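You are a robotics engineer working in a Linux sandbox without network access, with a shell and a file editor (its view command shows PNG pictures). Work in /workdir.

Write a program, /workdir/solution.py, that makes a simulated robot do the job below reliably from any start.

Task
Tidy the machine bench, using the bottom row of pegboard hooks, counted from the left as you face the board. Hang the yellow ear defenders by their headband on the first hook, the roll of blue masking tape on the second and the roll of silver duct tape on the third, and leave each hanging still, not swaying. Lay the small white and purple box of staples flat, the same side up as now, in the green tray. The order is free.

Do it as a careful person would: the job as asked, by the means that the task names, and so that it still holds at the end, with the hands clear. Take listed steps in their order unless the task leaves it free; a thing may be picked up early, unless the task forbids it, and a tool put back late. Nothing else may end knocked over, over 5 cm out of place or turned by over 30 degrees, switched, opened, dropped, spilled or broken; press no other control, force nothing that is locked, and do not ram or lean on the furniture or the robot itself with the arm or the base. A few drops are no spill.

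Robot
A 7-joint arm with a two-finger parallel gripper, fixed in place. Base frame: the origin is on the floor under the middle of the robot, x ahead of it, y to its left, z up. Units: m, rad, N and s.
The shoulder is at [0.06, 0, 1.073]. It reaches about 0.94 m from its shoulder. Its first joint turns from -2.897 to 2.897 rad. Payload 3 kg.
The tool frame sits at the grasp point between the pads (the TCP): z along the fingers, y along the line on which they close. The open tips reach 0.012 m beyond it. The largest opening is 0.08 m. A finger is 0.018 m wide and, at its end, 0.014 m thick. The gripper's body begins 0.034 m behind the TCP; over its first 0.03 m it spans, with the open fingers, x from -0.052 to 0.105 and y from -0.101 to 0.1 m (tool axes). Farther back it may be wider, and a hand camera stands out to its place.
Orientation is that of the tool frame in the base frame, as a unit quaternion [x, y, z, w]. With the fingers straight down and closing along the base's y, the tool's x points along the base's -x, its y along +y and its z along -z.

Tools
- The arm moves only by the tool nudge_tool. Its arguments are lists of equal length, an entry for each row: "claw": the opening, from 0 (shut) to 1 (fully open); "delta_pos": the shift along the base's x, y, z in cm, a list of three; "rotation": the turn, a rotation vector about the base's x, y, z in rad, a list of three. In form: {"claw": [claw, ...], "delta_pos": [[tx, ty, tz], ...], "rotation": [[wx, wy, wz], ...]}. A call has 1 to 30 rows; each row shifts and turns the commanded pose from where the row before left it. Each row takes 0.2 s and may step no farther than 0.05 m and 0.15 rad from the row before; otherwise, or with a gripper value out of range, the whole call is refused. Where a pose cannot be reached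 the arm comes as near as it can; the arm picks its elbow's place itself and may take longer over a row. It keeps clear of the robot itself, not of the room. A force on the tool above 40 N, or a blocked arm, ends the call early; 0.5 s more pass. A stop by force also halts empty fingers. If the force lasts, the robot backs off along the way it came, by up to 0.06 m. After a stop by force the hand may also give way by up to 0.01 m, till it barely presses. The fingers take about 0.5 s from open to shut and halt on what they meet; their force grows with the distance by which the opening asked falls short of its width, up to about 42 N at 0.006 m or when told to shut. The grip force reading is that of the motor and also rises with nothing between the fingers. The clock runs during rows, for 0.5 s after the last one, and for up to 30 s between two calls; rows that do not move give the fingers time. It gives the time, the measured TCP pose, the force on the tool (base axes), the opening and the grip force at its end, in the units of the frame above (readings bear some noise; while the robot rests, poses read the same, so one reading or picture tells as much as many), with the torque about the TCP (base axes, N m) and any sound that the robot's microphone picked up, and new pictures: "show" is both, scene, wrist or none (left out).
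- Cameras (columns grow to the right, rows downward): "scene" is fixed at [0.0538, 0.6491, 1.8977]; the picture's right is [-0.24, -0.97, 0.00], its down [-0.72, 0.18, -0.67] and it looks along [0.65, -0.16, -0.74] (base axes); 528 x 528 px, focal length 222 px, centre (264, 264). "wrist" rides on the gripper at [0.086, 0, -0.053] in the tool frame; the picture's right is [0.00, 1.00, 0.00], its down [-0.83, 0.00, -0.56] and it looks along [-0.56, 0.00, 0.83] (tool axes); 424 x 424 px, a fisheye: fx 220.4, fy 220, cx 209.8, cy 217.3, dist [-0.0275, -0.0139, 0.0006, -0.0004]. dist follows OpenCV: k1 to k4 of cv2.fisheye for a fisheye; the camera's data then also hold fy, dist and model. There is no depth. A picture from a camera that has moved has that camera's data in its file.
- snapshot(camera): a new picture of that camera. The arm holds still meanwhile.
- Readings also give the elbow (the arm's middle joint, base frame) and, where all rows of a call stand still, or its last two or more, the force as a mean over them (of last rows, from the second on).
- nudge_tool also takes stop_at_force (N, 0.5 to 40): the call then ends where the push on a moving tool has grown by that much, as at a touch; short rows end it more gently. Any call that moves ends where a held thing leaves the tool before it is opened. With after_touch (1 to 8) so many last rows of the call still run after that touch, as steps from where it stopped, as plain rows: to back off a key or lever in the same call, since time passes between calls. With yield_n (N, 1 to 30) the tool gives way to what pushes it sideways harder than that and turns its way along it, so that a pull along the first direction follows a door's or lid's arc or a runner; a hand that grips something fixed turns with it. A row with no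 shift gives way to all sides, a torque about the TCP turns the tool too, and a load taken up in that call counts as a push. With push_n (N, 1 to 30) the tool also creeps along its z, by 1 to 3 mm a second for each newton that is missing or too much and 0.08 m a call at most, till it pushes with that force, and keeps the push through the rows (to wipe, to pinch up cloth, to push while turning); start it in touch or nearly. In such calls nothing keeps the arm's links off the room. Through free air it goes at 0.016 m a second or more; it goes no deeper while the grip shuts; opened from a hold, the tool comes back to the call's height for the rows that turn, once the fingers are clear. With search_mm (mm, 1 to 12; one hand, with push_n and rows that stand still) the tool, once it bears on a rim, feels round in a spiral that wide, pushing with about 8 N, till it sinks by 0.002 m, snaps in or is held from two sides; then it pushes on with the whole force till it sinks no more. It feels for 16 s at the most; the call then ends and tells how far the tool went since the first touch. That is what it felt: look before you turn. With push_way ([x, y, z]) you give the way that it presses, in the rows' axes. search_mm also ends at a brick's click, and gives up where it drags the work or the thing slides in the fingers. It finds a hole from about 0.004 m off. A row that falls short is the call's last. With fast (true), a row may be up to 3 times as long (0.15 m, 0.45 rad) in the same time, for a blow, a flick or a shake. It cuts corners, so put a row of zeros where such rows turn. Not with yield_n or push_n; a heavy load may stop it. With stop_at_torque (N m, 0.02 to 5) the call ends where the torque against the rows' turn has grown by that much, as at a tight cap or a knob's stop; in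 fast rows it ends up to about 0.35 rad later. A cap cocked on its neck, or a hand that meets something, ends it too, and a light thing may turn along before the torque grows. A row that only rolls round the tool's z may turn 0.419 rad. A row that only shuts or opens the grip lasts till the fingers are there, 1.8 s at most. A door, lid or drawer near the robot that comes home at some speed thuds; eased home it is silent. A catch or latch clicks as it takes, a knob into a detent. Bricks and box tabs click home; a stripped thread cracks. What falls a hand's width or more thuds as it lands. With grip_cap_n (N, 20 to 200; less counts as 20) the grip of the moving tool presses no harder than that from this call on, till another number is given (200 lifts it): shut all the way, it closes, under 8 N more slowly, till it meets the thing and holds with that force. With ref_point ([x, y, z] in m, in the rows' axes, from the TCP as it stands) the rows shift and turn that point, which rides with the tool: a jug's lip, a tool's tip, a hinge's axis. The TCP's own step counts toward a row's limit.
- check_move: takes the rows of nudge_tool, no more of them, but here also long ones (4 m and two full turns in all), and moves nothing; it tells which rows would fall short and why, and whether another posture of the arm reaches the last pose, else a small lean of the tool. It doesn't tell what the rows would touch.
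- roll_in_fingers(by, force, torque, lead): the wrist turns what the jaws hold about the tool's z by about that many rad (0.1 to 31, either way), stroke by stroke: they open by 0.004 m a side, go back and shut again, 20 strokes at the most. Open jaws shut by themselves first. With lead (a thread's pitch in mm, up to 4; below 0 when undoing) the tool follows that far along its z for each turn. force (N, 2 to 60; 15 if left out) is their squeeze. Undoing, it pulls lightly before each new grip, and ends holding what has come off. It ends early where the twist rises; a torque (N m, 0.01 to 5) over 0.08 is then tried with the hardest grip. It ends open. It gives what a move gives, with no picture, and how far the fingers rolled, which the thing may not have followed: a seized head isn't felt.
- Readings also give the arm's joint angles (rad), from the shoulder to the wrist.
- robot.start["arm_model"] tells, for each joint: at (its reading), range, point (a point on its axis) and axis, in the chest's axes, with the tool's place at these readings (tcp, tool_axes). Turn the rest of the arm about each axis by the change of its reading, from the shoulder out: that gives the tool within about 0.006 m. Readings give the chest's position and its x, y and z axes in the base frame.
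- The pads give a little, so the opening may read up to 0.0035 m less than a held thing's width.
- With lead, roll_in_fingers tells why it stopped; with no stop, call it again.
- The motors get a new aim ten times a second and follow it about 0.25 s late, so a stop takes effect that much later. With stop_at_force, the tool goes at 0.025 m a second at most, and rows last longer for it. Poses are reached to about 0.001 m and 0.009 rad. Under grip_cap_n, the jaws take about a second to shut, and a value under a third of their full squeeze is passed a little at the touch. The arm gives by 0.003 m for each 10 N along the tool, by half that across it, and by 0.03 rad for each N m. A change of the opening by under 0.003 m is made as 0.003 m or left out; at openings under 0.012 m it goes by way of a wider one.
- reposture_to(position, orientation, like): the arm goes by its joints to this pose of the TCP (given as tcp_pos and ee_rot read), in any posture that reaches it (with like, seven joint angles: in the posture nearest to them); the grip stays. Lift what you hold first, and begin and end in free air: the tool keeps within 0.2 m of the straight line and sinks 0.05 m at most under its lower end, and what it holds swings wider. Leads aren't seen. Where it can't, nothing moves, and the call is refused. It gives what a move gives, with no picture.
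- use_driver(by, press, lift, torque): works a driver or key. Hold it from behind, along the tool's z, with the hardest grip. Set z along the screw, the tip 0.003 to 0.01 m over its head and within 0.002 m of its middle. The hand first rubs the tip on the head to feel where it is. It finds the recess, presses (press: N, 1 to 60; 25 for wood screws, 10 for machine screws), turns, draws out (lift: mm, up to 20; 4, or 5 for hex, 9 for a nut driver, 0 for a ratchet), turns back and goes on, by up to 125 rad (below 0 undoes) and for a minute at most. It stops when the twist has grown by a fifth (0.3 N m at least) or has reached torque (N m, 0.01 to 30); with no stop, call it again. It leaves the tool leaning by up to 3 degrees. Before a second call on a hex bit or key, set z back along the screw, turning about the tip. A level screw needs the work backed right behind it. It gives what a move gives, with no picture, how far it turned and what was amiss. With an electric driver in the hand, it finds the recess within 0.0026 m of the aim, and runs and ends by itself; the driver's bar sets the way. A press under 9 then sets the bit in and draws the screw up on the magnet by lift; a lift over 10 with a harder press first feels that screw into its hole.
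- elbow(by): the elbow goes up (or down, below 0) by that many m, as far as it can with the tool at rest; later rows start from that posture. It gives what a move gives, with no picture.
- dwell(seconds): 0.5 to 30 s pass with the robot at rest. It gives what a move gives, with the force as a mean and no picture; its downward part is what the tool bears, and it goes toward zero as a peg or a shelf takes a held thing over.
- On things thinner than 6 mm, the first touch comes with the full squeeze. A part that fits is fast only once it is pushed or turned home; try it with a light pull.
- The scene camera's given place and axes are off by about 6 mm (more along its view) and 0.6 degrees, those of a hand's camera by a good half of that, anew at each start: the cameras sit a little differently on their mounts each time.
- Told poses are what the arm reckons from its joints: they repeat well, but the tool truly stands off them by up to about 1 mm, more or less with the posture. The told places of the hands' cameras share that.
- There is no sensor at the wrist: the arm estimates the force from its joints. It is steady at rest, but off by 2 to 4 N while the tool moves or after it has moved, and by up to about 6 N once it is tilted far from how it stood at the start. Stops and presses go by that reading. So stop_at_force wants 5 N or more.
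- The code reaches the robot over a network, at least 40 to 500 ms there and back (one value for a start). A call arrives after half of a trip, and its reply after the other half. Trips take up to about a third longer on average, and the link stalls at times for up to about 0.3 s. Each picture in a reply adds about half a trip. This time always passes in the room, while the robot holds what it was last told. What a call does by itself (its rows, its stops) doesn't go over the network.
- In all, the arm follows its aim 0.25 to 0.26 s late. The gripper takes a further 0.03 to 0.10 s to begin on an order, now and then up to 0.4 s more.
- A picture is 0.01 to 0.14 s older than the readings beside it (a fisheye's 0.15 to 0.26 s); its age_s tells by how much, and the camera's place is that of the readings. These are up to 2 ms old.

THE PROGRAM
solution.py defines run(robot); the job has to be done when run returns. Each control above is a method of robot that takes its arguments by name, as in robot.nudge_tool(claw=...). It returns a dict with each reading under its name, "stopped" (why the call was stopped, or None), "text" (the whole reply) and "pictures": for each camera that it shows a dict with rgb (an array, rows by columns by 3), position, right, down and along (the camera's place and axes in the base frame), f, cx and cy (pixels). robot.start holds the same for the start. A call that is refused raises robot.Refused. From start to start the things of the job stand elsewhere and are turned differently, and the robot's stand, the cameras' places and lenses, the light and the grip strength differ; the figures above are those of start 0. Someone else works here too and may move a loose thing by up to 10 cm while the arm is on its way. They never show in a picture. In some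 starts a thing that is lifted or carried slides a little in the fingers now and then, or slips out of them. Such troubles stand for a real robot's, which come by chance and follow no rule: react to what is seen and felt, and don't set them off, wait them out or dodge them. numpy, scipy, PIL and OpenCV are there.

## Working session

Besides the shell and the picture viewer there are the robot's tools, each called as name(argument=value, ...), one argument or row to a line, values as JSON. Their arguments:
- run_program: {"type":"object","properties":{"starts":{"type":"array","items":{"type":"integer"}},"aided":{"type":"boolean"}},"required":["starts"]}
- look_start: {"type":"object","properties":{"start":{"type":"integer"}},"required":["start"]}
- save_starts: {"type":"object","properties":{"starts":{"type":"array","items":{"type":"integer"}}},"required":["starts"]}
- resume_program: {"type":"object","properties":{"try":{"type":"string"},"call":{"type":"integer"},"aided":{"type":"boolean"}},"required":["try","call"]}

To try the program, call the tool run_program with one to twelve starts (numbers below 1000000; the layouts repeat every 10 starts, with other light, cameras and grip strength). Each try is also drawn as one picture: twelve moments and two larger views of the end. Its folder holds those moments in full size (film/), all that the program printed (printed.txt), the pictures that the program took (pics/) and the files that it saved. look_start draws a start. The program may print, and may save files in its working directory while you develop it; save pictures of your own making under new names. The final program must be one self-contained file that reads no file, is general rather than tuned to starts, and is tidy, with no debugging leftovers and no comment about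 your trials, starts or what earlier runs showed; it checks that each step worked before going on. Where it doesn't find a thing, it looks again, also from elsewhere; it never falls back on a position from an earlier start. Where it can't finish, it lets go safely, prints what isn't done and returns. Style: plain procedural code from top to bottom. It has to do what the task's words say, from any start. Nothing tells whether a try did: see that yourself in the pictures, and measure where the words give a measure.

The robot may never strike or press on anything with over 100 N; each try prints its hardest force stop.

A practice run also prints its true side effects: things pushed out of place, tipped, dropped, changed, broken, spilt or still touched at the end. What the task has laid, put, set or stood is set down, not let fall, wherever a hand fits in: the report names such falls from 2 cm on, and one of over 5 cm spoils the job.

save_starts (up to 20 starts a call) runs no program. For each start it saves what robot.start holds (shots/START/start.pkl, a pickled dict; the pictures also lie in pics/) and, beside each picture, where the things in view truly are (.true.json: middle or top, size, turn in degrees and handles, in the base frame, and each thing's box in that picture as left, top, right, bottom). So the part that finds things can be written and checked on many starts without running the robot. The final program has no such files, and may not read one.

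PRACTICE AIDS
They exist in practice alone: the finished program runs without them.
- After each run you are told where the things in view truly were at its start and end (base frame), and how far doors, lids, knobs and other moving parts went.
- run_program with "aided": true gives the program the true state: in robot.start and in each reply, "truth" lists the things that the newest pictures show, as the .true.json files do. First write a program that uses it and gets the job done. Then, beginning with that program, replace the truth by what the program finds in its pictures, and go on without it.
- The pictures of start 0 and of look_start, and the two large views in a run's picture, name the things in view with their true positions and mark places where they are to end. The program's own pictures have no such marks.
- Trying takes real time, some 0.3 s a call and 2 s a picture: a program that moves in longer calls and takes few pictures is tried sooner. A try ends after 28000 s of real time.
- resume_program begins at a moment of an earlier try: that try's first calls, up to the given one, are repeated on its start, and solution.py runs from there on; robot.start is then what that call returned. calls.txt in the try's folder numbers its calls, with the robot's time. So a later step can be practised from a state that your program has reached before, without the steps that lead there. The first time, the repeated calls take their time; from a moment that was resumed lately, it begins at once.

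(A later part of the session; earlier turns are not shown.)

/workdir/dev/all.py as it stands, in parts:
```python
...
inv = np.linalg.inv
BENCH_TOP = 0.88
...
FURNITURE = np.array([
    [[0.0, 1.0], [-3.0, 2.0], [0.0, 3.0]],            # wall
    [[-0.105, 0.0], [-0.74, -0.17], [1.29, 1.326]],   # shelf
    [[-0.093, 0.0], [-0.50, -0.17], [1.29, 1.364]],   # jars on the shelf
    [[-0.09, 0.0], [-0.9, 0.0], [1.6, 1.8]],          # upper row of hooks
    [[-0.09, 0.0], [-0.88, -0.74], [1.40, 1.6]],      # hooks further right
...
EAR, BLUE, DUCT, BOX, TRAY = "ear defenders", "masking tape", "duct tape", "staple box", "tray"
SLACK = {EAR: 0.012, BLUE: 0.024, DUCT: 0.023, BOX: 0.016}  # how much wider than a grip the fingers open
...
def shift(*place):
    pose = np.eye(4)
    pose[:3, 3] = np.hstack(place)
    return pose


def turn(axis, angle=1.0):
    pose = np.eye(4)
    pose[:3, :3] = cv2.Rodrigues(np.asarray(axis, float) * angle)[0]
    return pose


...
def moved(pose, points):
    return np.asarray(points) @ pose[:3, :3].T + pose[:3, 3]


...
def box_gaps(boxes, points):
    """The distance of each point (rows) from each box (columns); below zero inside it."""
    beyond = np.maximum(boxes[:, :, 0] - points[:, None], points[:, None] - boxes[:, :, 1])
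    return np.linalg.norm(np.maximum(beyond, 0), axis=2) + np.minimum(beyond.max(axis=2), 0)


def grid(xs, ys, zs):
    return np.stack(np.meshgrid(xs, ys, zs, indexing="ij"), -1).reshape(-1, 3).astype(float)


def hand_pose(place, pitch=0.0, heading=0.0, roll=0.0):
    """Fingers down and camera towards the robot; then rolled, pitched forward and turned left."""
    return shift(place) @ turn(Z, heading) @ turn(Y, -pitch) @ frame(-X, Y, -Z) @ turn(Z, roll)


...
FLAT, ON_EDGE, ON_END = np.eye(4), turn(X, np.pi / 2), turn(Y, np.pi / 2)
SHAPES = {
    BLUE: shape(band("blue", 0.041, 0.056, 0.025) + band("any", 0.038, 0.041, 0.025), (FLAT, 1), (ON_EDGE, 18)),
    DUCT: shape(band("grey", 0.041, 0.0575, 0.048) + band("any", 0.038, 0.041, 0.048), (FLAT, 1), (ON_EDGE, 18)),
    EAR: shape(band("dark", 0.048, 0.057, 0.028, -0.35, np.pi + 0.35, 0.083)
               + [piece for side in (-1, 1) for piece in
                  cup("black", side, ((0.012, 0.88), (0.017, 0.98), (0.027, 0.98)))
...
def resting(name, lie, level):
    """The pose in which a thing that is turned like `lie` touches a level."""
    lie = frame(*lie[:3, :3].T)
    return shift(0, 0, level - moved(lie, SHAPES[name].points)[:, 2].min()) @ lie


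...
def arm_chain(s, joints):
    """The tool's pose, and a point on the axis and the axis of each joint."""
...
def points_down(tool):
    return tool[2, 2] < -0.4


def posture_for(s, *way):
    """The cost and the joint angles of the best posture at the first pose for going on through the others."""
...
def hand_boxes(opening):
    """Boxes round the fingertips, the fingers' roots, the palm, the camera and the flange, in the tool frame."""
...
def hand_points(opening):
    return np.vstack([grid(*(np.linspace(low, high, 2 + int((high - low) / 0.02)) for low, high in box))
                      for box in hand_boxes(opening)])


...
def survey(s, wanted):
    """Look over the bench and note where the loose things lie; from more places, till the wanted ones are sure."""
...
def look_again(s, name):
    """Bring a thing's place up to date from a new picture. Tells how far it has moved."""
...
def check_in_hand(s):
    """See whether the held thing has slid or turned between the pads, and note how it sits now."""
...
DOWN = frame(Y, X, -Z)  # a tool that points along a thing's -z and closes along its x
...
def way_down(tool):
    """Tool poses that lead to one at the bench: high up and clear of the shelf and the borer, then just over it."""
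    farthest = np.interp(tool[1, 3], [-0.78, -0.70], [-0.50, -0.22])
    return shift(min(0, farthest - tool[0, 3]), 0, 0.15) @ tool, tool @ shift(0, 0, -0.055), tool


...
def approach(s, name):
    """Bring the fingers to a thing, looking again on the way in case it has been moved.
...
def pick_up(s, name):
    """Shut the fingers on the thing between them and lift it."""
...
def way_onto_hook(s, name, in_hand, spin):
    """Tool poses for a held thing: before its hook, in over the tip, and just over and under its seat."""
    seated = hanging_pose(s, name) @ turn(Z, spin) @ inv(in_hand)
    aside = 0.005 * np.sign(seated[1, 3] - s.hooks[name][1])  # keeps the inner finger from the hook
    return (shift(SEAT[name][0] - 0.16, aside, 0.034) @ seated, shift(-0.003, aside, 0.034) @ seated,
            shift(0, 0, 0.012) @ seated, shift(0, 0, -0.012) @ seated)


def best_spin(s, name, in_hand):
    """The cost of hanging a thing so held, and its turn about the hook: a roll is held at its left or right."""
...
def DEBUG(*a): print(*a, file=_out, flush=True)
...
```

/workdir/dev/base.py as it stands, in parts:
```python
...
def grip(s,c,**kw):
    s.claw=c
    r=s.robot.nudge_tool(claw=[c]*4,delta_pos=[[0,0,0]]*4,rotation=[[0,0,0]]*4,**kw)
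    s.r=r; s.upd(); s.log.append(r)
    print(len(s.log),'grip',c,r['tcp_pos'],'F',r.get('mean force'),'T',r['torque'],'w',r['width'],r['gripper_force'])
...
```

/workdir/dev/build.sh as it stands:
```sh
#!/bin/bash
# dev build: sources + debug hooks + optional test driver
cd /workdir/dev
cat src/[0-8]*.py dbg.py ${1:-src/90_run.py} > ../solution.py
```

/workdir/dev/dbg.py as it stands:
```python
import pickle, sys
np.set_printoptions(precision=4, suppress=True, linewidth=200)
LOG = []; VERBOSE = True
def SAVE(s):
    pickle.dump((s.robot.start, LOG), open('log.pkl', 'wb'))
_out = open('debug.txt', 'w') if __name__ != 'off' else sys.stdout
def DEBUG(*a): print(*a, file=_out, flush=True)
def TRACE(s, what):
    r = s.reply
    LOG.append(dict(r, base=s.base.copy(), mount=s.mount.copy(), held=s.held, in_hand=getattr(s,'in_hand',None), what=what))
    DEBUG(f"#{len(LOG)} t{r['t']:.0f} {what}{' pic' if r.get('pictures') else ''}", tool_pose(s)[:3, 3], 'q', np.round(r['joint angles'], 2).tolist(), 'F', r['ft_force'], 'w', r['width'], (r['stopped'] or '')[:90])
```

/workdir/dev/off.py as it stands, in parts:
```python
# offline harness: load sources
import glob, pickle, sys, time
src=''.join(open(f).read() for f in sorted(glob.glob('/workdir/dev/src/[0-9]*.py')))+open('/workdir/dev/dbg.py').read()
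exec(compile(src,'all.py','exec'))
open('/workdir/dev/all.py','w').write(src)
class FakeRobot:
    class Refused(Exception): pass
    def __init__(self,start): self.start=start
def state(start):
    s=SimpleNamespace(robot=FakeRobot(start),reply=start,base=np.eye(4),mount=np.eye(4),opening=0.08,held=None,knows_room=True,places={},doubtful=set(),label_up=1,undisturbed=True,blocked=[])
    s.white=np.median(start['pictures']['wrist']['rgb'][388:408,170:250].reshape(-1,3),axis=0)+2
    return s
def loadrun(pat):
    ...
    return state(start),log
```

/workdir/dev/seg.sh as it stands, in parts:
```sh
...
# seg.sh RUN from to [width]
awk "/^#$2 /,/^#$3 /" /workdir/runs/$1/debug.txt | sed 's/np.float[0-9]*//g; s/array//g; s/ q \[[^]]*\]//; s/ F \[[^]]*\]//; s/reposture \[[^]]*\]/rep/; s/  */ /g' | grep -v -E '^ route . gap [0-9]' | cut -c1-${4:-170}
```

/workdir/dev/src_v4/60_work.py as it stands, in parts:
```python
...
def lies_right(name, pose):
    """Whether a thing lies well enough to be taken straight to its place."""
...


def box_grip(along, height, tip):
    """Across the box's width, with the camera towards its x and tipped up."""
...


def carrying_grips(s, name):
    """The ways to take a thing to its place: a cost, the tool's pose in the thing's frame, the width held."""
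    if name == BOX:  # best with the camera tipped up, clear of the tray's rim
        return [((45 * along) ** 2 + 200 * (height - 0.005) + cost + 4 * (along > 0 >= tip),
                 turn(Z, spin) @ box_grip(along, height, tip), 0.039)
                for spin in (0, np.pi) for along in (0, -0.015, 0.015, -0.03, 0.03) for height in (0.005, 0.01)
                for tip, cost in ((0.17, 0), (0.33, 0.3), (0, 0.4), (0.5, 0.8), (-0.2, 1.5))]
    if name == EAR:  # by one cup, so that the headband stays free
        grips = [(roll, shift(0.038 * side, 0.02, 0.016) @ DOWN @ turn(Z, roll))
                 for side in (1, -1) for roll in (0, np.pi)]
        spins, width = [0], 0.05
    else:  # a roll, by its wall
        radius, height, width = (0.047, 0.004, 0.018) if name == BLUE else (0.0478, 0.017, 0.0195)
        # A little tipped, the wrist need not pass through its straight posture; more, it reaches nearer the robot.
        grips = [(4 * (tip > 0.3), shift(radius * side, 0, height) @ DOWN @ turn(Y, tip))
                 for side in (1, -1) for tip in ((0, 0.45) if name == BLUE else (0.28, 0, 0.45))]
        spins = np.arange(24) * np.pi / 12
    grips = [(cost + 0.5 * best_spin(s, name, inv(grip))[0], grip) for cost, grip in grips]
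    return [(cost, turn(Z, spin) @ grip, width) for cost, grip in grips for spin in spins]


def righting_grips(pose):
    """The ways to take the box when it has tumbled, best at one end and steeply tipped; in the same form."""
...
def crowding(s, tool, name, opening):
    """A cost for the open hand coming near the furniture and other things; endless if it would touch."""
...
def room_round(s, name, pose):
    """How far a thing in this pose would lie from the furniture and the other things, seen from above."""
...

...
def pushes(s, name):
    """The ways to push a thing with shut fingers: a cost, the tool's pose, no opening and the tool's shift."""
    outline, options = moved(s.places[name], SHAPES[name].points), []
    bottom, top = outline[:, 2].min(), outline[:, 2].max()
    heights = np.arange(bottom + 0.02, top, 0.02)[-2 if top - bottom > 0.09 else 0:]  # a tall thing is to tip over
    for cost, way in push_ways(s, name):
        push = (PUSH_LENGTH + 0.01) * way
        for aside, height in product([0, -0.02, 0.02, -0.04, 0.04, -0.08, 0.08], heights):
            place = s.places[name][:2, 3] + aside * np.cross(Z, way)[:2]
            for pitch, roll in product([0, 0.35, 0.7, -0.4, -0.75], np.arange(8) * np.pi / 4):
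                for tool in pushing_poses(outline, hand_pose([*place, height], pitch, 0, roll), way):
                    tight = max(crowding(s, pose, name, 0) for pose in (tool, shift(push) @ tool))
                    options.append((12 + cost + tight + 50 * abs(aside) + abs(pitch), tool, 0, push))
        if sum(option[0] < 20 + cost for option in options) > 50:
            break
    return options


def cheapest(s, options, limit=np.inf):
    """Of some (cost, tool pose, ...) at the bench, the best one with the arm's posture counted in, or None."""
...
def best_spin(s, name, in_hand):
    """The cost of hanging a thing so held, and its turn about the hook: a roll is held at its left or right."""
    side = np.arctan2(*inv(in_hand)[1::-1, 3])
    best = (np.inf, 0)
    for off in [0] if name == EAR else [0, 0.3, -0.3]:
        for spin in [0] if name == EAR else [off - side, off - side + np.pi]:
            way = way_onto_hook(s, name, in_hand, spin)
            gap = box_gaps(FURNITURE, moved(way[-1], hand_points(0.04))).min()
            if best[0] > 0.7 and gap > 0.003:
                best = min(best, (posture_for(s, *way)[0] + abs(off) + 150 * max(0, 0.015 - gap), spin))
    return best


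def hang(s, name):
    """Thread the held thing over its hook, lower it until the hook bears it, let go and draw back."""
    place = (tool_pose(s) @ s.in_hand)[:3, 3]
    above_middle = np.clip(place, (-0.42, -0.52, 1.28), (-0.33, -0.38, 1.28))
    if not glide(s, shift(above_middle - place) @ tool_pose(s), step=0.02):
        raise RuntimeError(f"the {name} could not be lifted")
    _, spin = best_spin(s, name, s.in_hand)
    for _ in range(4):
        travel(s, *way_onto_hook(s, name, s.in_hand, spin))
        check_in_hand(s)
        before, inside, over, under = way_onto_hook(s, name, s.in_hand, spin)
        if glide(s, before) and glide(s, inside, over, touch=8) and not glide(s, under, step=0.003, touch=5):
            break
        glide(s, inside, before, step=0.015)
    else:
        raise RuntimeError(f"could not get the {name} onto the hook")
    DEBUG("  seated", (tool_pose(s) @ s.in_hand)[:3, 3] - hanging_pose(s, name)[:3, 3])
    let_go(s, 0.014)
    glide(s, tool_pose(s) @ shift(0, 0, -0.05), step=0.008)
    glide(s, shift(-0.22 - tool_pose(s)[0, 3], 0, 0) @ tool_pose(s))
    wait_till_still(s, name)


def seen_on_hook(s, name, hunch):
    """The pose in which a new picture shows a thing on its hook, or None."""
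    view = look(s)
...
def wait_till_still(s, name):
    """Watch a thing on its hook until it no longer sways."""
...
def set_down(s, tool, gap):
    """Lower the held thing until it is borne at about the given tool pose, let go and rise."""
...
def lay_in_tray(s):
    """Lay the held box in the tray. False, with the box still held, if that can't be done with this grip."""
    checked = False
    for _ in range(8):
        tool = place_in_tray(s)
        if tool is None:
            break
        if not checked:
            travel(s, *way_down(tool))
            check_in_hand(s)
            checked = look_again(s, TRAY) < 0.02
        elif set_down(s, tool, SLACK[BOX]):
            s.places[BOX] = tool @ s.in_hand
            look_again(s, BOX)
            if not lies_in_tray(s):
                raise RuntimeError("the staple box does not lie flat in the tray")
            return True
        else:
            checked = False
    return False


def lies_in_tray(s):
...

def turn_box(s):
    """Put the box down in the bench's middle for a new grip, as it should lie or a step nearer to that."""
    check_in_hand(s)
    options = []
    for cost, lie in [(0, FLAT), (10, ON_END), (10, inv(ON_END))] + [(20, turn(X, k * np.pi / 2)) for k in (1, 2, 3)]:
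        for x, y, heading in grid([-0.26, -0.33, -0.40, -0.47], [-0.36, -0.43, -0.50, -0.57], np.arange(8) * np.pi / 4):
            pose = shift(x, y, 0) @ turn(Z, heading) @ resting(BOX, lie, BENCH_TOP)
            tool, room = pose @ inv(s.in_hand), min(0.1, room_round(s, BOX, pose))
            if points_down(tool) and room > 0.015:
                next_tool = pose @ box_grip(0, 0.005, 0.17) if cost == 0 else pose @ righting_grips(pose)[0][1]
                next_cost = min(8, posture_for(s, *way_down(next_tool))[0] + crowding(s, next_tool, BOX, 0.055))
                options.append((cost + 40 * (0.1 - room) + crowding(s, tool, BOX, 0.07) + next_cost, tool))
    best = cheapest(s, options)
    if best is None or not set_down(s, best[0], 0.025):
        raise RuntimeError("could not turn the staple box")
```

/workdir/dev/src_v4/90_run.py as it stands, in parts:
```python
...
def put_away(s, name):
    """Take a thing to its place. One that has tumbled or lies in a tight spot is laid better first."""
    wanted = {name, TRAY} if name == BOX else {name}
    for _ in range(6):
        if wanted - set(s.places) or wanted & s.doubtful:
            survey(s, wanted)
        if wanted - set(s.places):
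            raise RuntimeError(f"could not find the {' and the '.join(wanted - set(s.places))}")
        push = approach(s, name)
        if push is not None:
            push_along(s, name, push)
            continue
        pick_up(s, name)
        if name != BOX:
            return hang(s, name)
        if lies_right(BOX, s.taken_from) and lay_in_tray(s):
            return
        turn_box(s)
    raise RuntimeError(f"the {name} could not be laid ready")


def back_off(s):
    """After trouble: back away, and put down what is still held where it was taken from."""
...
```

```bash
cd /workdir/dev; cat > t44.py <<'E'
from tr import *
import off; off.DEBUG=lambda *a:None
s,log=loadrun('021_start61'); s.base=log[-1]['base']; s.mount=log[-1]['mount']; s.reply=log[23]
print(np.array(s.robot.start['arm_model']['range']).round(2).tolist())
for pitch in (0,-0.28,-0.45,-0.6,-0.75):
    for x in (-0.58,-0.60,-0.62,-0.64,-0.66,-0.68):
        T=hand_pose((x,-0.343,0.896),pitch); out=[]
        for w in way_down(T):
            c,q=posture_for(s,w); out.append('X' if q is None else f'{c:.1f} {q.round(2).tolist()}')
        print(pitch,x,out[0],'|',out[2],'|',round(posture_for(s,*way_down(T))[0],1))
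E
python t44.py
```

```text
[[-2.86, 2.86], [-1.73, 1.73], [-2.86, 2.86], [0.1, 3.04], [-2.86, 2.86], [-0.58, 3.12], [-3.65, 2.08]]
0 -0.58 0.9 [0.02, -0.85, -0.02, 2.86, -0.02, 1.13, 0.01] | X | inf
0 -0.6 1.0 [0.02, -0.94, -0.02, 2.91, -0.02, 1.17, 0.02] | X | inf
0 -0.62 1.1 [0.02, -1.04, -0.02, 2.95, -0.02, 1.23, 0.02] | X | inf
0 -0.64 1.7 [0.59, -1.28, -0.53, 2.96, -0.51, 1.44, 0.5] | X | inf
0 -0.66 2.8 [0.88, -1.58, -0.69, 2.96, -0.7, 1.72, 0.76] | X | inf
0 -0.68 X | X | inf
-0.28 -0.58 0.3 [0.01, -0.62, -0.01, 2.69, -0.01, 1.36, 0.0] | 0.9 [0.01, -0.3, -0.01, 2.88, -0.0, 0.85, 0.0] | 0.9
-0.28 -0.6 0.5 [0.01, -0.7, -0.01, 2.74, -0.01, 1.39, 0.01] | 1.1 [0.01, -0.37, -0.01, 2.94, -0.01, 0.85, 0.0] | 1.1
-0.28 -0.62 0.6 [0.01, -0.78, -0.01, 2.78, -0.01, 1.42, 0.01] | 2.1 [0.82, -0.68, -1.0, 2.96, -0.65, 1.03, 0.48] | 2.1
-0.28 -0.64 0.7 [0.02, -0.86, -0.02, 2.83, -0.01, 1.45, 0.01] | X | inf
-0.28 -0.66 0.9 [0.02, -0.95, -0.02, 2.87, -0.01, 1.5, 0.01] | X | inf
-0.28 -0.68 1.0 [0.02, -1.04, -0.02, 2.91, -0.01, 1.55, 0.01] | X | inf
-0.45 -0.58 0.0 [0.01, -0.49, -0.01, 2.58, -0.0, 1.5, 0.0] | 0.5 [0.0, -0.19, -0.01, 2.76, -0.0, 1.02, 0.0] | 0.5
-0.45 -0.6 0.2 [0.01, -0.56, -0.01, 2.64, -0.0, 1.51, 0.0] | 0.7 [0.01, -0.25, -0.01, 2.82, -0.0, 1.02, 0.0] | 0.7
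-0.45 -0.62 0.3 [0.01, -0.63, -0.01, 2.69, -0.0, 1.54, 0.0] | 0.9 [0.01, -0.31, -0.01, 2.88, -0.0, 1.02, 0.0] | 0.9
-0.45 -0.64 0.5 [0.01, -0.71, -0.01, 2.74, -0.01, 1.56, 0.01] | 1.1 [0.01, -0.38, -0.01, 2.94, -0.01, 1.03, 0.0] | 1.1
-0.45 -0.66 0.6 [0.01, -0.79, -0.01, 2.78, -0.01, 1.59, 0.01] | X | inf
-0.45 -0.68 0.7 [0.01, -0.87, -0.01, 2.83, -0.01, 1.63, 0.01] | X | inf
-0.6 -0.58 0.0 [0.0, -0.37, -0.0, 2.5, -0.0, 1.62, -0.0] | 0.2 [0.0, -0.09, -0.0, 2.66, -0.0, 1.17, -0.0] | 0.2
-0.6 -0.6 0.0 [0.0, -0.44, -0.0, 2.55, -0.0, 1.63, 0.0] | 0.4 [0.0, -0.14, -0.0, 2.72, -0.0, 1.16, -0.0] | 0.4
-0.6 -0.62 0.1 [0.01, -0.51, -0.01, 2.61, -0.0, 1.64, 0.0] | 0.6 [0.0, -0.2, -0.0, 2.78, -0.0, 1.16, 0.0] | 0.6
-0.6 -0.64 0.2 [0.01, -0.58, -0.01, 2.66, -0.0, 1.66, 0.0] | 0.8 [0.01, -0.26, -0.01, 2.84, -0.0, 1.15, 0.0] | 0.8
-0.6 -0.66 0.4 [0.01, -0.65, -0.01, 2.71, -0.0, 1.68, 0.0] | 1.0 [0.01, -0.32, -0.01, 2.91, -0.0, 1.16, 0.0] | 1.0
-0.6 -0.68 0.5 [0.01, -0.73, -0.01, 2.76, -0.0, 1.71, 0.01] | X | inf
-0.75 -0.58 0.0 [-0.0, -0.26, 0.0, 2.41, 0.0, 1.74, -0.0] | 0.0 [0.0, 0.02, -0.0, 2.56, 0.0, 1.32, -0.0] | 0.0
-0.75 -0.6 0.0 [-0.0, -0.32, 0.0, 2.47, -0.0, 1.74, -0.0] | 0.1 [-0.0, -0.03, 0.0, 2.62, -0.0, 1.3, -0.0] | 0.1
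-0.75 -0.62 0.0 [0.0, -0.39, -0.0, 2.53, -0.0, 1.75, -0.0] | 0.3 [0.0, -0.08, -0.0, 2.68, -0.0, 1.29, -0.0] | 0.3
-0.75 -0.64 0.0 [0.0, -0.45, -0.0, 2.59, -0.0, 1.76, 0.0] | 0.5 [0.0, -0.14, -0.0, 2.75, -0.0, 1.28, -0.0] | 0.5
-0.75 -0.66 0.2 [0.01, -0.52, -0.01, 2.64, -0.0, 1.77, 0.0] | 0.7 [0.0, -0.19, -0.0, 2.81, -0.0, 1.27, 0.0] | 0.7
-0.75 -0.68 0.3 [0.01, -0.59, -0.01, 2.7, -0.0, 1.79, 0.0] | 0.9 [0.01, -0.25, -0.01, 2.87, -0.0, 1.27, 0.0] | 0.9
```

```bash
cd /workdir/dev; cat > t45.py <<'E'
from tr import *
import off; off.DEBUG=lambda *a:None
for run in ('021_start60','021_start61','021_start62','021_start64'):
    s,log=loadrun(run); s.base=log[-1]['base']; s.mount=log[-1]['mount']; s.reply=log[23]
    s.hooks={EAR:np.array([0,-0.075,1.503]),BLUE:np.array([0,-0.329,1.503]),DUCT:np.array([0,-0.5576,1.503])}
    for name in (BLUE,DUCT):
        radius,height=(0.047,0.004) if name==BLUE else (0.0478,0.017)
        out=[]
        for tip in (0.45,0.55,0.65):
            for side in (1,-1):
                g=shift(radius*side,0,height)@DOWN@turn(Y,tip); c,spin=best_spin(s,name,inv(g)); T=way_onto_hook(s,name,inv(g),spin)[-1]
                own=box_gaps(hand_boxes(0.04)[1:],moved(inv(g),np.vstack([SHAPES[name].points@turn(Z,a)[:3,:3] for a in (0,0.1,0.2)]))).min(axis=0)
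                out.append(f'{tip} {c:.1f} z{T[:3,2].round(1).tolist()} g{box_gaps(FURNITURE,moved(T,hand_points(0.04))).min():.3f}'+(f' own{own.round(3).tolist()}' if side<0 and run[-1]=='0' else ''))
        print(run,name,*out,sep='\n    ')
E
python t45.py
```

```text
021_start60
    masking tape
    0.45 inf z[0.9, 0.0, 0.4] g-0.006
    0.45 0.4 z[0.9, 0.1, -0.4] g0.018 own[-0.001, 0.012, 0.023, 0.009, 0.068]
    0.55 inf z[0.9, 0.0, 0.5] g-0.019
    0.55 inf z[0.9, 0.2, -0.5] g0.019 own[-0.002, 0.008, 0.017, 0.005, 0.064]
    0.65 inf z[0.8, 0.0, 0.6] g-0.032
    0.65 inf z[0.8, 0.2, -0.6] g0.005 own[-0.004, 0.004, 0.012, 0.002, 0.06]
021_start60
    duct tape
    0.45 0.1 z[0.9, 0.0, -0.4] g0.037
    0.45 0.2 z[0.9, 0.0, -0.4] g0.034 own[0.0, 0.013, 0.024, 0.01, 0.069]
    0.55 0.1 z[0.9, 0.0, -0.5] g0.025
    0.55 inf z[0.9, 0.0, 0.5] g0.000 own[-0.001, 0.009, 0.019, 0.006, 0.065]
    0.65 0.4 z[0.8, -0.2, -0.6] g0.023
    0.65 inf z[0.8, 0.0, 0.6] g-0.004 own[-0.003, 0.006, 0.013, 0.002, 0.06]
021_start61
    masking tape
    0.45 inf z[0.9, 0.0, 0.4] g-0.006
    0.45 inf z[0.9, 0.0, 0.4] g-0.006
    0.55 inf z[0.9, 0.0, 0.5] g-0.019
    0.55 inf z[0.9, 0.2, -0.5] g0.019
    0.65 inf z[0.8, 0.0, 0.6] g-0.032
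    0.65 inf z[0.8, 0.2, -0.6] g0.005
021_start61
    duct tape
    0.45 inf z[0.9, -0.1, 0.4] g0.013
    0.45 5.1 z[0.9, -0.0, 0.4] g0.013
    0.55 inf z[0.9, 0.0, 0.5] g0.000
    0.55 inf z[0.9, 0.0, 0.5] g0.000
    0.65 inf z[0.8, 0.0, 0.6] g-0.004
    0.65 inf z[0.8, 0.0, 0.6] g-0.004
021_start62
    masking tape
    0.45 inf z[0.9, 0.0, 0.4] g-0.006
    0.45 0.3 z[0.9, 0.1, -0.4] g0.018
    0.55 inf z[0.9, 0.0, 0.5] g-0.019
    0.55 inf z[0.9, 0.2, -0.5] g0.019
    0.65 inf z[0.8, 0.0, 0.6] g-0.032
    0.65 inf z[0.8, 0.2, -0.6] g0.005
021_start62
    duct tape
    0.45 0.0 z[0.9, 0.0, -0.4] g0.037
    0.45 0.1 z[0.9, 0.0, -0.4] g0.034
    0.55 0.0 z[0.9, 0.0, -0.5] g0.025
    0.55 0.1 z[0.9, 0.0, -0.5] g0.025
    0.65 0.4 z[0.8, -0.2, -0.6] g0.023
    0.65 inf z[0.8, 0.0, 0.6] g-0.004
021_start64
    masking tape
    0.45 inf z[0.9, 0.0, 0.4] g-0.006
    0.45 0.1 z[0.9, 0.0, -0.4] g0.020
    0.55 inf z[0.9, 0.0, 0.5] g-0.019
    0.55 0.3 z[0.9, 0.2, -0.5] g0.019
    0.65 inf z[0.8, 0.0, 0.6] g-0.032
    0.65 inf z[0.8, 0.2, -0.6] g0.005
021_start64
    duct tape
    0.45 0.0 z[0.9, 0.0, -0.4] g0.037
    0.45 0.1 z[0.9, 0.0, -0.4] g0.034
    0.55 0.0 z[0.9, 0.0, -0.5] g0.025
    0.55 0.1 z[0.9, 0.0, -0.5] g0.025
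    0.65 0.0 z[0.8, 0.0, -0.6] g0.017
    0.65 0.5 z[0.8, 0.2, -0.6] g0.023
```

```bash
cd /workdir/dev; cat > t46.py <<'E'
# rolls near the robot
from tr import *
import off; off.DEBUG=lambda *a:None
run=sys.argv[1]
s,log=loadrun(run); s.base=log[-1]['base']; s.mount=log[-1]['mount']; s.reply=log[23]
sh=arm_chain(s,s.reply['joint angles'])[1][0]
for name in (BLUE,DUCT):
    for x,dy in ((-0.62,0),(-0.64,0),(-0.66,0),(-0.68,0),(-0.66,-0.06)):
        P=shift(x,sh[1]+dy,0)@resting(name,FLAT,BENCH_TOP); s.places={name:P}; t0=time.time()
        b=cheapest(s,pushes(s,name))
        print(run,name,x,dy,b and (b[0][:3,2].round(2),(b[0]-P)[:3,3].round(3),b[2].round(2)),round(time.time()-t0),flush=True)
E
sed -i 's/product(\[0, 0.35, 0.7, -0.4, -0.75\], np.arange(8)/product([0, 0.35, 0.7, -0.4, -0.6, -0.75], np.arange(8)/; s/heights = np.arange(bottom + 0.02, top, 0.02)/heights = np.arange(bottom + 0.023, top, 0.02)/' src/60_work.py; (python t46.py 021_start61 > o1.txt & python t46.py 021_start64 > o2.txt; wait); cat o1.txt o2.txt | sed 's/array//g'
```

```text
021_start61 masking tape -0.62 0 (([-0.39,  0.  , -0.92]), ([ 0.009, -0.004,  0.011]), ([ 0.1 , -0.04,  0.  ])) 10
021_start61 masking tape -0.64 0 (([-0.39,  0.  , -0.92]), ([ 0.009, -0.004,  0.011]), ([ 0.1 , -0.04,  0.  ])) 11
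021_start61 masking tape -0.66 0 None 12
021_start61 masking tape -0.68 0 None 11
021_start61 masking tape -0.66 -0.06 (([-0.39,  0.  , -0.92]), ([ 0.009, -0.004,  0.011]), ([ 0.1 , -0.04,  0.  ])) 11
021_start61 duct tape -0.62 0 None 18
021_start61 duct tape -0.64 0 None 17
021_start61 duct tape -0.66 0 None 20
021_start61 duct tape -0.68 0 None 17
021_start61 duct tape -0.66 -0.06 None 17
021_start64 masking tape -0.62 0 None 13
021_start64 masking tape -0.64 0 None 15
021_start64 masking tape -0.66 0 None 17
021_start64 masking tape -0.68 0 None 17
021_start64 masking tape -0.66 -0.06 None 10
021_start64 duct tape -0.62 0 None 20
021_start64 duct tape -0.64 0 None 20
021_start64 duct tape -0.66 0 None 24
021_start64 duct tape -0.68 0 None 24
021_start64 duct tape -0.66 -0.06 None 15
```

```bash
cd /workdir/dev; sed -i 's/product(\[0, 0.35, 0.7, -0.4, -0.6, -0.75\], np.arange(8)/product([0, 0.35, 0.7, -0.4, -0.75], np.arange(8)/; s/heights = np.arange(bottom + 0.023, top, 0.02)/heights = np.arange(bottom + 0.02, top, 0.02)/' src/60_work.py
cat > t46.py <<'E'
# rolls near the robot
from tr import *
import off; off.DEBUG=lambda *a:None
run=sys.argv[1]
s,log=loadrun(run); s.base=log[-1]['base']; s.mount=log[-1]['mount']; s.reply=log[23]
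sh=arm_chain(s,s.reply['joint angles'])[1][0]
for name in (BLUE,DUCT):
    radius,height=(0.047,0.004) if name==BLUE else (0.0478,0.017)
    for x,dy in ((-0.62,0),(-0.64,0),(-0.66,0),(-0.68,0)):
        P=shift(x,sh[1]+dy,0)@resting(name,FLAT,BENCH_TOP); s.places={name:P}; t0=time.time(); out=[]
        for tip in (0.45,0.6,0.7):
            T=[P@turn(Z,spin)@shift(radius*side,0,height)@DOWN@turn(Y,tip) for side in (1,-1) for spin in np.arange(24)*np.pi/12]
            b=cheapest(s,[(crowding(s,t,name,0.043),t) for t in T])
            out.append(b and (b[0]-P)[:2,3].round(2).tolist())
        print(run,name,x,dy,out,round(time.time()-t0),flush=True)
E
(for r in 021_start61 021_start60; do python t46.py $r; done > o1.txt & for r in 021_start64 021_start62; do python t46.py $r; done > o2.txt; wait); cat o1.txt o2.txt | sed 's/array//g'
```

```text
021_start61 masking tape -0.62 0 [[0.0, -0.05], [0.0, -0.05], [0.0, -0.05]] 9
021_start61 masking tape -0.64 0 [[0.01, -0.05], [0.01, -0.05], [0.0, -0.05]] 10
021_start61 masking tape -0.66 0 [[0.02, -0.04], [0.01, -0.05], [0.0, -0.05]] 7
021_start61 masking tape -0.68 0 [None, [0.01, -0.05], [0.0, -0.05]] 6
021_start61 duct tape -0.62 0 [[0.01, -0.05], [0.0, -0.05], [0.0, -0.05]] 8
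021_start61 duct tape -0.64 0 [[0.01, -0.05], [0.01, -0.05], [0.0, -0.05]] 9
021_start61 duct tape -0.66 0 [[0.01, -0.05], [0.01, -0.05], [0.0, -0.05]] 10
021_start61 duct tape -0.68 0 [[0.02, -0.04], [0.0, -0.05], [0.0, -0.05]] 11
021_start60 masking tape -0.62 0 [[0.01, 0.05], [0.01, 0.05], [0.01, 0.05]] 13
021_start60 masking tape -0.64 0 [[0.02, -0.04], [0.01, 0.05], [0.0, 0.05]] 13
021_start60 masking tape -0.66 0 [None, [0.01, -0.05], [0.01, 0.05]] 11
021_start60 masking tape -0.68 0 [None, None, [0.01, -0.05]] 11
021_start60 duct tape -0.62 0 [[0.01, -0.05], [0.01, 0.05], [0.0, 0.05]] 16
021_start60 duct tape -0.64 0 [[0.02, -0.04], [0.01, 0.05], [0.01, 0.05]] 14
021_start60 duct tape -0.66 0 [None, [0.01, -0.05], [0.01, 0.05]] 11
021_start60 duct tape -0.68 0 [None, None, [0.01, -0.05]] 10
021_start64 masking tape -0.62 0 [[0.02, 0.04], [0.01, -0.05], [0.0, -0.05]] 13
021_start64 masking tape -0.64 0 [None, [0.01, 0.05], [0.0, -0.05]] 13
021_start64 masking tape -0.66 0 [None, None, [0.01, 0.05]] 9
021_start64 masking tape -0.68 0 [None, None, None] 9
021_start64 duct tape -0.62 0 [[0.02, 0.04], [0.01, 0.05], [0.0, -0.05]] 13
021_start64 duct tape -0.64 0 [None, [0.01, 0.05], [0.0, -0.05]] 11
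021_start64 duct tape -0.66 0 [None, [0.02, 0.04], [0.01, 0.05]] 8
021_start64 duct tape -0.68 0 [None, None, None] 9
021_start62 masking tape -0.62 0 [[0.01, 0.05], [0.01, 0.05], [0.01, 0.05]] 14
021_start62 masking tape -0.64 0 [[0.02, 0.04], [0.01, 0.05], [0.01, 0.05]] 11
021_start62 masking tape -0.66 0 [None, [0.02, 0.04], [0.01, 0.05]] 11
021_start62 masking tape -0.68 0 [None, None, [0.01, 0.05]] 12
021_start62 duct tape -0.62 0 [[0.02, 0.04], [0.01, 0.05], [0.01, 0.05]] 15
021_start62 duct tape -0.64 0 [[0.02, 0.04], [0.01, 0.05], [0.01, 0.05]] 11
021_start62 duct tape -0.66 0 [None, [0.01, 0.05], [0.01, 0.05]] 10
021_start62 duct tape -0.68 0 [None, None, [0.01, 0.05]] 9
```

```bash
cd /workdir/dev; python - <<'E'
def sub(f,a,b):
    t=open(f).read(); assert t.count(a)==1,(f,a,t.count(a)); open(f,'w').write(t.replace(a,b))
W='src/60_work.py'
sub(W,'''        grips = [(roll, shift(0.038 * side, 0.02, 0.016) @ DOWN @ turn(Z, roll))
                 for side in (1, -1) for roll in (0, np.pi)]
        spins, width = [0], 0.05
    else:  # a roll, by its wall
        radius, height, width = (0.047, 0.004, 0.018) if name == BLUE else (0.0478, 0.017, 0.0195)
        # A little tipped, the wrist need not pass through its straight posture; more, it reaches nearer the robot.
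        grips = [(4 * (tip > 0.3), shift(radius * side, 0, height) @ DOWN @ turn(Y, tip))
                 for side in (1, -1) for tip in ((0, 0.45) if name == BLUE else (0.28, 0, 0.45))]
        spins = np.arange(24) * np.pi / 12
    grips = [(cost + 0.5 * best_spin(s, name, inv(grip))[0], grip) for cost, grip in grips]
    return [(cost, turn(Z, spin) @ grip, width) for cost, grip in grips for spin in spins]
''','''        grips = [(roll, shift(0.038 * side, 0.02, 0.016) @ DOWN @ turn(Z, roll))
                 for side in (1, -1) for roll in (0, np.pi)]
        return [(cost + 0.5 * best_spin(s, name, inv(grip))[0], grip, 0.05) for cost, grip in grips]
    # A roll is taken by its wall. A little tipped, the wrist need not pass through its straight posture on the way
    # up. Tipped more, the hand reaches nearer to the robot, though it may then have to take a new grip.
    radius, height, width = (0.047, 0.004, 0.018) if name == BLUE else (0.0478, 0.017, 0.0195)
    grips = [(8 * tip * (tip > 0.3), shift(radius * side, 0, height) @ DOWN @ turn(Y, tip))
             for side in (1, -1) for tip in [0.28] * (name == DUCT) + [0, 0.45, 0.68]]
    grips = [(cost + min(6, 0.5 * best_spin(s, name, inv(grip))[0]), grip) for cost, grip in grips]
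    return [(cost, turn(Z, spin) @ grip, width) for cost, grip in grips for spin in np.arange(24) * np.pi / 12]
''')
sub(W,'''            if best[0] > 0.7 and gap > 0.003:
''','''            if best[0] > 0.7 and gap > 0.003 and abs(in_hand[2, 2]) > 0.85:
''')
sub(W,'''    """Thread the held thing over its hook, lower it until the hook bears it, let go and draw back."""
    place''','''    """Thread the held thing over its hook, lower it until the hook bears it, let go and draw back.

    False, with the thing still held, if that can't be done with this grip.
    """
    cost, spin = best_spin(s, name, s.in_hand)
    if cost == np.inf:
        return False
    place''')
sub(W,'''    _, spin = best_spin(s, name, s.in_hand)
    for _ in range(4):''','''    for _ in range(4):''')
sub(W,'''    wait_till_still(s, name)


def seen''','''    wait_till_still(s, name)
    return True


def seen''')
t=open(W).read(); i=t.index('def turn_box(s):')
t=t[:i]+'''def lay_ready(s, name):
    """Put the held thing down in the bench's middle for a new grip, as it should lie or a step nearer to that."""
    check_in_hand(s)
    lies, options = [(0, SHAPES[name].lies[0][0])], []
    if name == BOX:
        lies += [(10, ON_END), (10, inv(ON_END))] + [(20, turn(X, k * np.pi / 2)) for k in (1, 2, 3)]
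    places = grid([-0.26, -0.33, -0.40, -0.47], [-0.36, -0.43, -0.50, -0.57], np.arange(8) * np.pi / 4)
    for (cost, lie), (x, y, heading) in product(lies, places):
        pose = shift(x, y, 0) @ turn(Z, heading) @ resting(name, lie, BENCH_TOP)
        tool, room = pose @ inv(s.in_hand), min(0.1, room_round(s, name, pose))
        if points_down(tool) and room > 0.015:
            if name == BOX:
                next_tool = pose @ (box_grip(0, 0.005, 0.17) if cost == 0 else righting_grips(pose)[0][1])
                cost += min(8, posture_for(s, *way_down(next_tool))[0] + crowding(s, next_tool, BOX, 0.055))
            options.append((cost + 40 * (0.1 - room) + crowding(s, tool, name, 0.07), tool))
    best = cheapest(s, options)
    if best is None or not set_down(s, best[0], 0.025 if name == BOX else SLACK[name]):
        raise RuntimeError(f"could not put the {name} down for a new grip")
'''
open(W,'w').write(t)
sub(W,'''            look_again(s, BOX)
            if not lies_in_tray(s):''','''            look_again(s, TRAY)
            look_again(s, BOX)
            if not lies_in_tray(s):''')
sub('src/90_run.py','''        if name != BOX:
            return hang(s, name)
        if lies_right(BOX, s.taken_from) and lay_in_tray(s):
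            return
        turn_box(s)
''','''        if lies_right(name, s.taken_from) and (lay_in_tray(s) if name == BOX else hang(s, name)):
            return
        lay_ready(s, name)
''')
E
grep -n "lies_right" src/*.py
```

```text
src/60_work.py:6:def lies_right(name, pose):
src/60_work.py:132:    grips = carrying_grips(s, name) if lies_right(name, pose) else righting_grips(pose) if name == BOX else []
src/90_run.py:16:        if lies_right(name, s.taken_from) and (lay_in_tray(s) if name == BOX else hang(s, name)):
```

```bash
cd /workdir/dev; cat > d_near_tail.py <<'E'

_find_hooks = find_hooks
_carrying = carrying_grips
def find_hooks(s):
    """dev: put the rolls down very near the robot first"""
    global carrying_grips
    s.hooks = _find_hooks(s)
    survey(s, set(s.to_do))
    carrying_grips = lambda s, name: [(0, g, w) for c, g, w in _carrying(s, name) if abs(g[2, 2]) < 0.8]
    y0 = arm_chain(s, s.reply["joint angles"])[1][0][1]
    for name, y in ((DUCT, min(-0.47, y0 - 0.05)), (BLUE, max(-0.35, y0))):
        try:
            approach(s, name)
            pick_up(s, name)
            T = [shift(-0.655, y, 0) @ turn(Z, a) @ resting(name, FLAT, BENCH_TOP) @ inv(s.in_hand) for a in np.arange(36) * np.pi / 18]
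            best = cheapest(s, [(crowding(s, t, name, 0.045), t) for t in T])
            DEBUG("SCATTERED", name, set_down(s, best[0], SLACK[name]))
        except (RuntimeError, s.robot.Refused) as trouble:
            DEBUG("scatter trouble", trouble)
            back_off(s)
        survey(s, set(s.to_do))
    carrying_grips = _carrying
    return s.hooks
E
cat src/90_run.py d_near_tail.py > d_near.py; ./build.sh d_near.py
```

```text
(no output)
```

run_program(
  starts=[70,71,74],
  aided=true,
)

```text
start 70: the program ran to its end; ended at 494 s after 166 calls; force stops 0; side effects: none; picture: runs/022_start70/film.png
truly, at the start (base frame, m): ear defenders middle [0.629, 0.322, 0.921], turned 141.0 degrees; bottom left pegboard hook top [0.36, 0.81, 1.503], turned -45.0 degrees; masking tape middle [0.383, 0.39, 0.892], turned 108.0 degrees; bottom second pegboard hook top [0.551, 0.642, 1.502], turned -45.0 degrees; duct tape middle [0.351, 0.17, 0.904], turned 33.0 degrees; bottom third pegboard hook top [0.701, 0.468, 1.503], turned -45.0 degrees; staple box middle [0.499, 0.197, 0.892], turned 133.0 degrees; offcuts tray inside top [0.573, -0.021, 0.928], turned 135.0 degrees; borer switch middle [0.704, -0.032, 1.236], turned to -24.0 degrees (shut -24.0, open 24.0); borer feed lever middle [0.756, -0.097, 1.324], turned to -0.0 degrees (shut 0.0, open 60.0); borer quill middle [0.746, 0.011, 1.114], slid to -0.0 (shut 0.0, open 0.05); borer spindle middle [0.746, 0.011, 1.018], turned to 0.0 degrees (shut 0.0, open 360.0); offcuts tray middle [0.573, -0.021, 0.96], turned 135.0 degrees; masking tape middle [0.899, 0.307, 1.465], turned 124.0 degrees
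truly, at the end (base frame, m): ear defenders middle [0.352, 0.807, 1.418], turned -51.0 degrees; bottom left pegboard hook top [0.36, 0.81, 1.503], turned -45.0 degrees; masking tape middle [0.553, 0.644, 1.463], turned 134.0 degrees; bottom second pegboard hook top [0.551, 0.642, 1.502], turned -45.0 degrees; duct tape middle [0.701, 0.469, 1.465], turned -39.0 degrees; bottom third pegboard hook top [0.701, 0.468, 1.503], turned -45.0 degrees; staple box middle [0.58, 0.008, 0.94], turned -118.0 degrees; offcuts tray inside top [0.573, -0.021, 0.928], turned 135.0 degrees; putty jar middle [0.509, 0.649, 1.335], turned -51.0 degrees; putty jar middle [0.566, 0.592, 1.335], turned -49.0 degrees; putty jar middle [0.449, 0.708, 1.335], turned -46.0 degrees; putty jar middle [0.624, 0.535, 1.335], turned -44.0 degrees; masking tape middle [0.647, 0.558, 1.669], turned 124.0 degrees; masking tape middle [0.379, 0.829, 1.668], turned 125.0 degrees
truly, parts that move: borer switch turns from -24 (shut) to 24 (open) degrees: -24 at the start, -24 to -24 on the way, -24 at the end; borer feed lever turns from 0 (shut) to 60 (open) degrees: -0 at the start, -0 to -0 on the way, -0 at the end; borer quill slides from 0 (shut) to 50 (open) mm: -0 at the start, -0 to -0 on the way, -0 at the end; borer spindle turns from 0 (shut) to 360 (open) degrees: 0 at the start, 0 to 0 on the way, 0 at the end; nailer contact tip slides from 0 (shut) to 6 (open) mm: -0 at the start, -0 to -0 on the way, -0 at the end; nailer trigger slides from 0 (shut) to 8 (open) mm: -0 at the start, -0 to -0 on the way, -0 at the end
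All is done.

start 71: the program ran to its end; ended at 598 s after 222 calls; force stops 0; side effects: none; picture: runs/022_start71/film.png
truly, at the start (base frame, m): ear defenders middle [0.723, -0.243, 0.921], turned 35.0 degrees; bottom left pegboard hook top [0.877, 0.268, 1.503], turned -90.0 degrees; masking tape middle [0.455, -0.027, 0.892], turned -56.0 degrees; bottom second pegboard hook top [0.893, 0.014, 1.502], turned -90.0 degrees; duct tape middle [0.396, -0.196, 0.904], turned -16.0 degrees; bottom third pegboard hook top [0.877, -0.214, 1.503], turned -90.0 degrees; staple box middle [0.62, 0.027, 0.892], turned 85.0 degrees; offcuts tray inside top [0.44, -0.47, 0.928], turned 90.0 degrees; putty jar middle [0.869, -0.032, 1.335], turned -94.0 degrees; putty jar middle [0.869, -0.113, 1.335], turned -89.0 degrees; putty jar middle [0.868, 0.049, 1.335], turned -96.0 degrees; putty jar middle [0.868, 0.134, 1.335], turned -91.0 degrees
truly, at the end (base frame, m): ear defenders middle [0.869, 0.273, 1.418], turned -95.0 degrees; bottom left pegboard hook top [0.877, 0.268, 1.503], turned -90.0 degrees; masking tape middle [0.893, 0.014, 1.464], turned 89.0 degrees; bottom second pegboard hook top [0.893, 0.014, 1.502], turned -90.0 degrees; duct tape middle [0.879, -0.214, 1.465], turned 88.0 degrees; bottom third pegboard hook top [0.877, -0.214, 1.503], turned -90.0 degrees; staple box middle [0.429, -0.454, 0.94], turned 17.0 degrees; offcuts tray inside top [0.44, -0.47, 0.928], turned 90.0 degrees; putty jar middle [0.868, 0.049, 1.335], turned -96.0 degrees; putty jar middle [0.869, -0.032, 1.335], turned -94.0 degrees; putty jar middle [0.868, 0.134, 1.335], turned -91.0 degrees; putty jar middle [0.869, -0.113, 1.335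], turned -89.0 degrees; masking tape middle [0.903, -0.113, 1.669], turned 79.0 degrees; masking tape middle [0.904, 0.268, 1.668], turned 80.0 degrees
truly, parts that move: borer switch turns from -24 (shut) to 24 (open) degrees: -24 at the start, -24 to -24 on the way, -24 at the end; borer quill slides from 0 (shut) to 50 (open) mm: -0 at the start, -0 to -0 on the way, -0 at the end; borer spindle turns from 0 (shut) to 360 (open) degrees: 0 at the start, 0 to 0 on the way, 0 at the end; nailer contact tip slides from 0 (shut) to 6 (open) mm: -0 at the start, -0 to -0 on the way, -0 at the end; nailer trigger slides from 0 (shut) to 8 (open) mm: -0 at the start, -0 to -0 on the way, -0 at the end; borer feed lever turns from 0 (shut) to 60 (open) degrees: -0 at the start, -0 to -0 on the way, -0 at the end
Trouble: the ear defenders slipped out of the fingers.
Trouble: the ear defenders slipped out of the fingers.
Trouble: the staple box slipped out of the fingers.
All is done.

start 74: the program ran to its end; ended at 481 s after 190 calls; force stops 0; side effects: none; picture: runs/022_start74/film.png
truly, at the start (base frame, m): ear defenders middle [0.661, -0.095, 0.921], turned 82.0 degrees; bottom left pegboard hook top [0.827, 0.418, 1.503], turned -90.0 degrees; masking tape middle [0.331, 0.151, 0.892], turned 11.0 degrees; bottom second pegboard hook top [0.843, 0.164, 1.502], turned -90.0 degrees; duct tape middle [0.414, -0.065, 0.904], turned 55.0 degrees; bottom third pegboard hook top [0.827, -0.064, 1.503], turned -90.0 degrees; staple box middle [0.8, 0.073, 0.892], turned 170.0 degrees; offcuts tray inside top [0.39, -0.32, 0.928], turned 90.0 degrees; putty jar middle [0.819, 0.037, 1.335], turned -89.0 degrees; putty jar middle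 [0.819, 0.118, 1.335], turned -94.0 degrees; putty jar middle [0.818, 0.199, 1.335], turned -96.0 degrees; putty jar middle [0.818, 0.284, 1.335], turned -91.0 degrees
truly, at the end (base frame, m): ear defenders middle [0.818, 0.423, 1.418], turned -89.0 degrees; bottom left pegboard hook top [0.827, 0.418, 1.503], turned -90.0 degrees; masking tape middle [0.844, 0.165, 1.464], turned -14.0 degrees; bottom second pegboard hook top [0.843, 0.164, 1.502], turned -90.0 degrees; duct tape middle [0.828, -0.064, 1.465], turned 90.0 degrees; bottom third pegboard hook top [0.827, -0.064, 1.503], turned -90.0 degrees; staple box middle [0.379, -0.301, 0.94], turned 17.0 degrees; putty jar middle [0.818, 0.199, 1.335], turned -96.0 degrees; putty jar middle [0.819, 0.118, 1.335], turned -94.0 degrees; putty jar middle [0.818, 0.284, 1.335], turned -91.0 degrees; putty jar middle [0.819, 0.037, 1.335], turned -89.0 degrees; masking tape middle [0.853, 0.037, 1.669], turned 79.0 degrees; masking tape middle [0.854, 0.418, 1.668], turned 80.0 degrees
truly, parts that move: borer spindle turns from 0 (shut) to 360 (open) degrees: 0 at the start, 0 to 0 on the way, 0 at the end; borer quill slides from 0 (shut) to 50 (open) mm: -0 at the start, -0 to -0 on the way, -0 at the end; nailer contact tip slides from 0 (shut) to 6 (open) mm: -0 at the start, -0 to -0 on the way, -0 at the end; nailer trigger slides from 0 (shut) to 8 (open) mm: -0 at the start, -0 to -0 on the way, -0 at the end; borer feed lever turns from 0 (shut) to 60 (open) degrees: -0 at the start, -0 to -0 on the way, -0 at the end
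All is done.
```

```bash
cd /workdir/dev; python story.py '022_*' | cut -c1-170; grep -h -E 'set down|hanging (mask|duct)' ../runs/022_start74/debug.txt | cut -c1-120 | head -20; grep -h 'survey' ../runs/022_*/debug.txt | sed 's/np.float[0-9]*//g' | head -30
```

```text
== 022_start70
    true 29 duct tape [-0.541 -0.579  0.904] tilt 0
   44 SCATTERED duct tape True
    true 46 duct tape [-0.655 -0.485  0.904] tilt 0
   66 SCATTERED masking tape True
    true 68 masking tape [-0.656 -0.351  0.892] tilt 0
   99 DONE ear defenders
   120 DONE duct tape
   140 DONE masking tape
    true 159 staple box [-0.461 -0.797  0.94 ] tilt 0
   160 DONE staple box
== 022_start71
   37 SCATTERED duct tape True
    true 39 duct tape [-0.656 -0.467  0.904] tilt 0
   55 scatter trouble the masking tape slipped out of the fingers
   74 TROUBLE the ear defenders slipped out of the fingers
    true 78 ear defenders [-0.302 -0.581  0.921] tilt 0
   98 TROUBLE the ear defenders slipped out of the fingers
   136 DONE ear defenders
   157 DONE duct tape
   178 DONE masking tape
   186 TROUBLE the staple box slipped out of the fingers
    true 215 staple box [-0.499 -0.797  0.94 ] tilt 0
   216 DONE staple box
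== 022_start74
   36 SCATTERED duct tape True
    true 38 duct tape [-0.656 -0.541  0.904] tilt 0
   59 SCATTERED masking tape True
    true 61 masking tape [-0.655 -0.351  0.892] tilt 0
   92 DONE ear defenders
    true 97 duct tape [-0.603 -0.583  0.904] tilt 0
   120 DONE duct tape
   140 DONE masking tape
    true 157 staple box [-0.261 -0.501  0.892] tilt 0
    true 183 staple box [-0.498 -0.794  0.94 ] tilt 0
   184 DONE staple box
  set down True [0.0003 0.0002 0.004 ]
  set down True [0.0008 0.0005 0.0011]
  hanging duct tape 0.93 [0.002 0.    0.001] [ 0.      0.     -0.0167]
  hanging duct tape 0.93 [0.002 0.    0.001] [ 0.      0.     -0.0167]
  hanging duct tape 0.93 [0.0025 0.     0.001 ] [ 0.      0.     -0.0167]
  hanging masking tape 0.84 [ 0.0005  0.     -0.001 ] [0. 0. 0.]
  hanging masking tape 0.84 [ 0.0005  0.     -0.001 ] [0. 0. 0.]
  hanging masking tape 0.84 [ 0.0005  0.     -0.001 ] [0. 0. 0.]
  set down True [ 0.0003 -0.0002  0.0005]
  set down True [0.0003 0.0005 0.0003]
  hanging masking tape 0.82 [0.003 0.    0.   ] [0. 0. 0.]
  hanging duct tape 0.87 [ 0.005 -0.003  0.001] [0. 0. 0.]
  survey {'ear defenders': (0.8), 'duct tape': (0.89), 'masking tape': (0.87), 'staple box': (0.88), 'tray': (0.95)}
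  survey {'ear defenders': (0.75), 'duct tape': (0.8), 'masking tape': (0.86), 'staple box': (0.89), 'tray': (0.95)}
  survey {'ear defenders': (0.76), 'duct tape': (0.77), 'masking tape': (0.82), 'staple box': (0.89), 'tray': (0.95)}
  survey {'ear defenders': (0.78), 'duct tape': (0.88), 'masking tape': (0.83), 'staple box': (0.93), 'tray': (0.95)}
  survey {'ear defenders': (0.77), 'duct tape': (0.8), 'masking tape': (0.84), 'staple box': (0.93), 'tray': (0.95)}
  survey {'ear defenders': (0.77), 'duct tape': (0.79), 'masking tape': (0.83), 'staple box': (0.93), 'tray': (0.95)}
  survey {'ear defenders': (0.78), 'duct tape': (0.79), 'masking tape': (0.83), 'staple box': (0.93), 'tray': (0.95)}
  survey {'ear defenders': (0.78), 'duct tape': (0.79), 'masking tape': (0.84), 'staple box': (0.93), 'tray': (0.95)}
  survey {'staple box': (0.93), 'tray': (0.95)}
  survey {'ear defenders': (0.78), 'duct tape': (0.89), 'masking tape': (0.84), 'staple box': (0.85), 'tray': (0.95)}
  survey {'ear defenders': (0.79), 'duct tape': (0.75), 'masking tape': (0.84), 'staple box': (0.77), 'tray': (0.95)}
  survey {'ear defenders': (0.78), 'duct tape': (0.74), 'masking tape': (0.81), 'staple box': (0.76), 'tray': (0.95)}
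  survey {'staple box': (0.93), 'tray': (0.95)}
```

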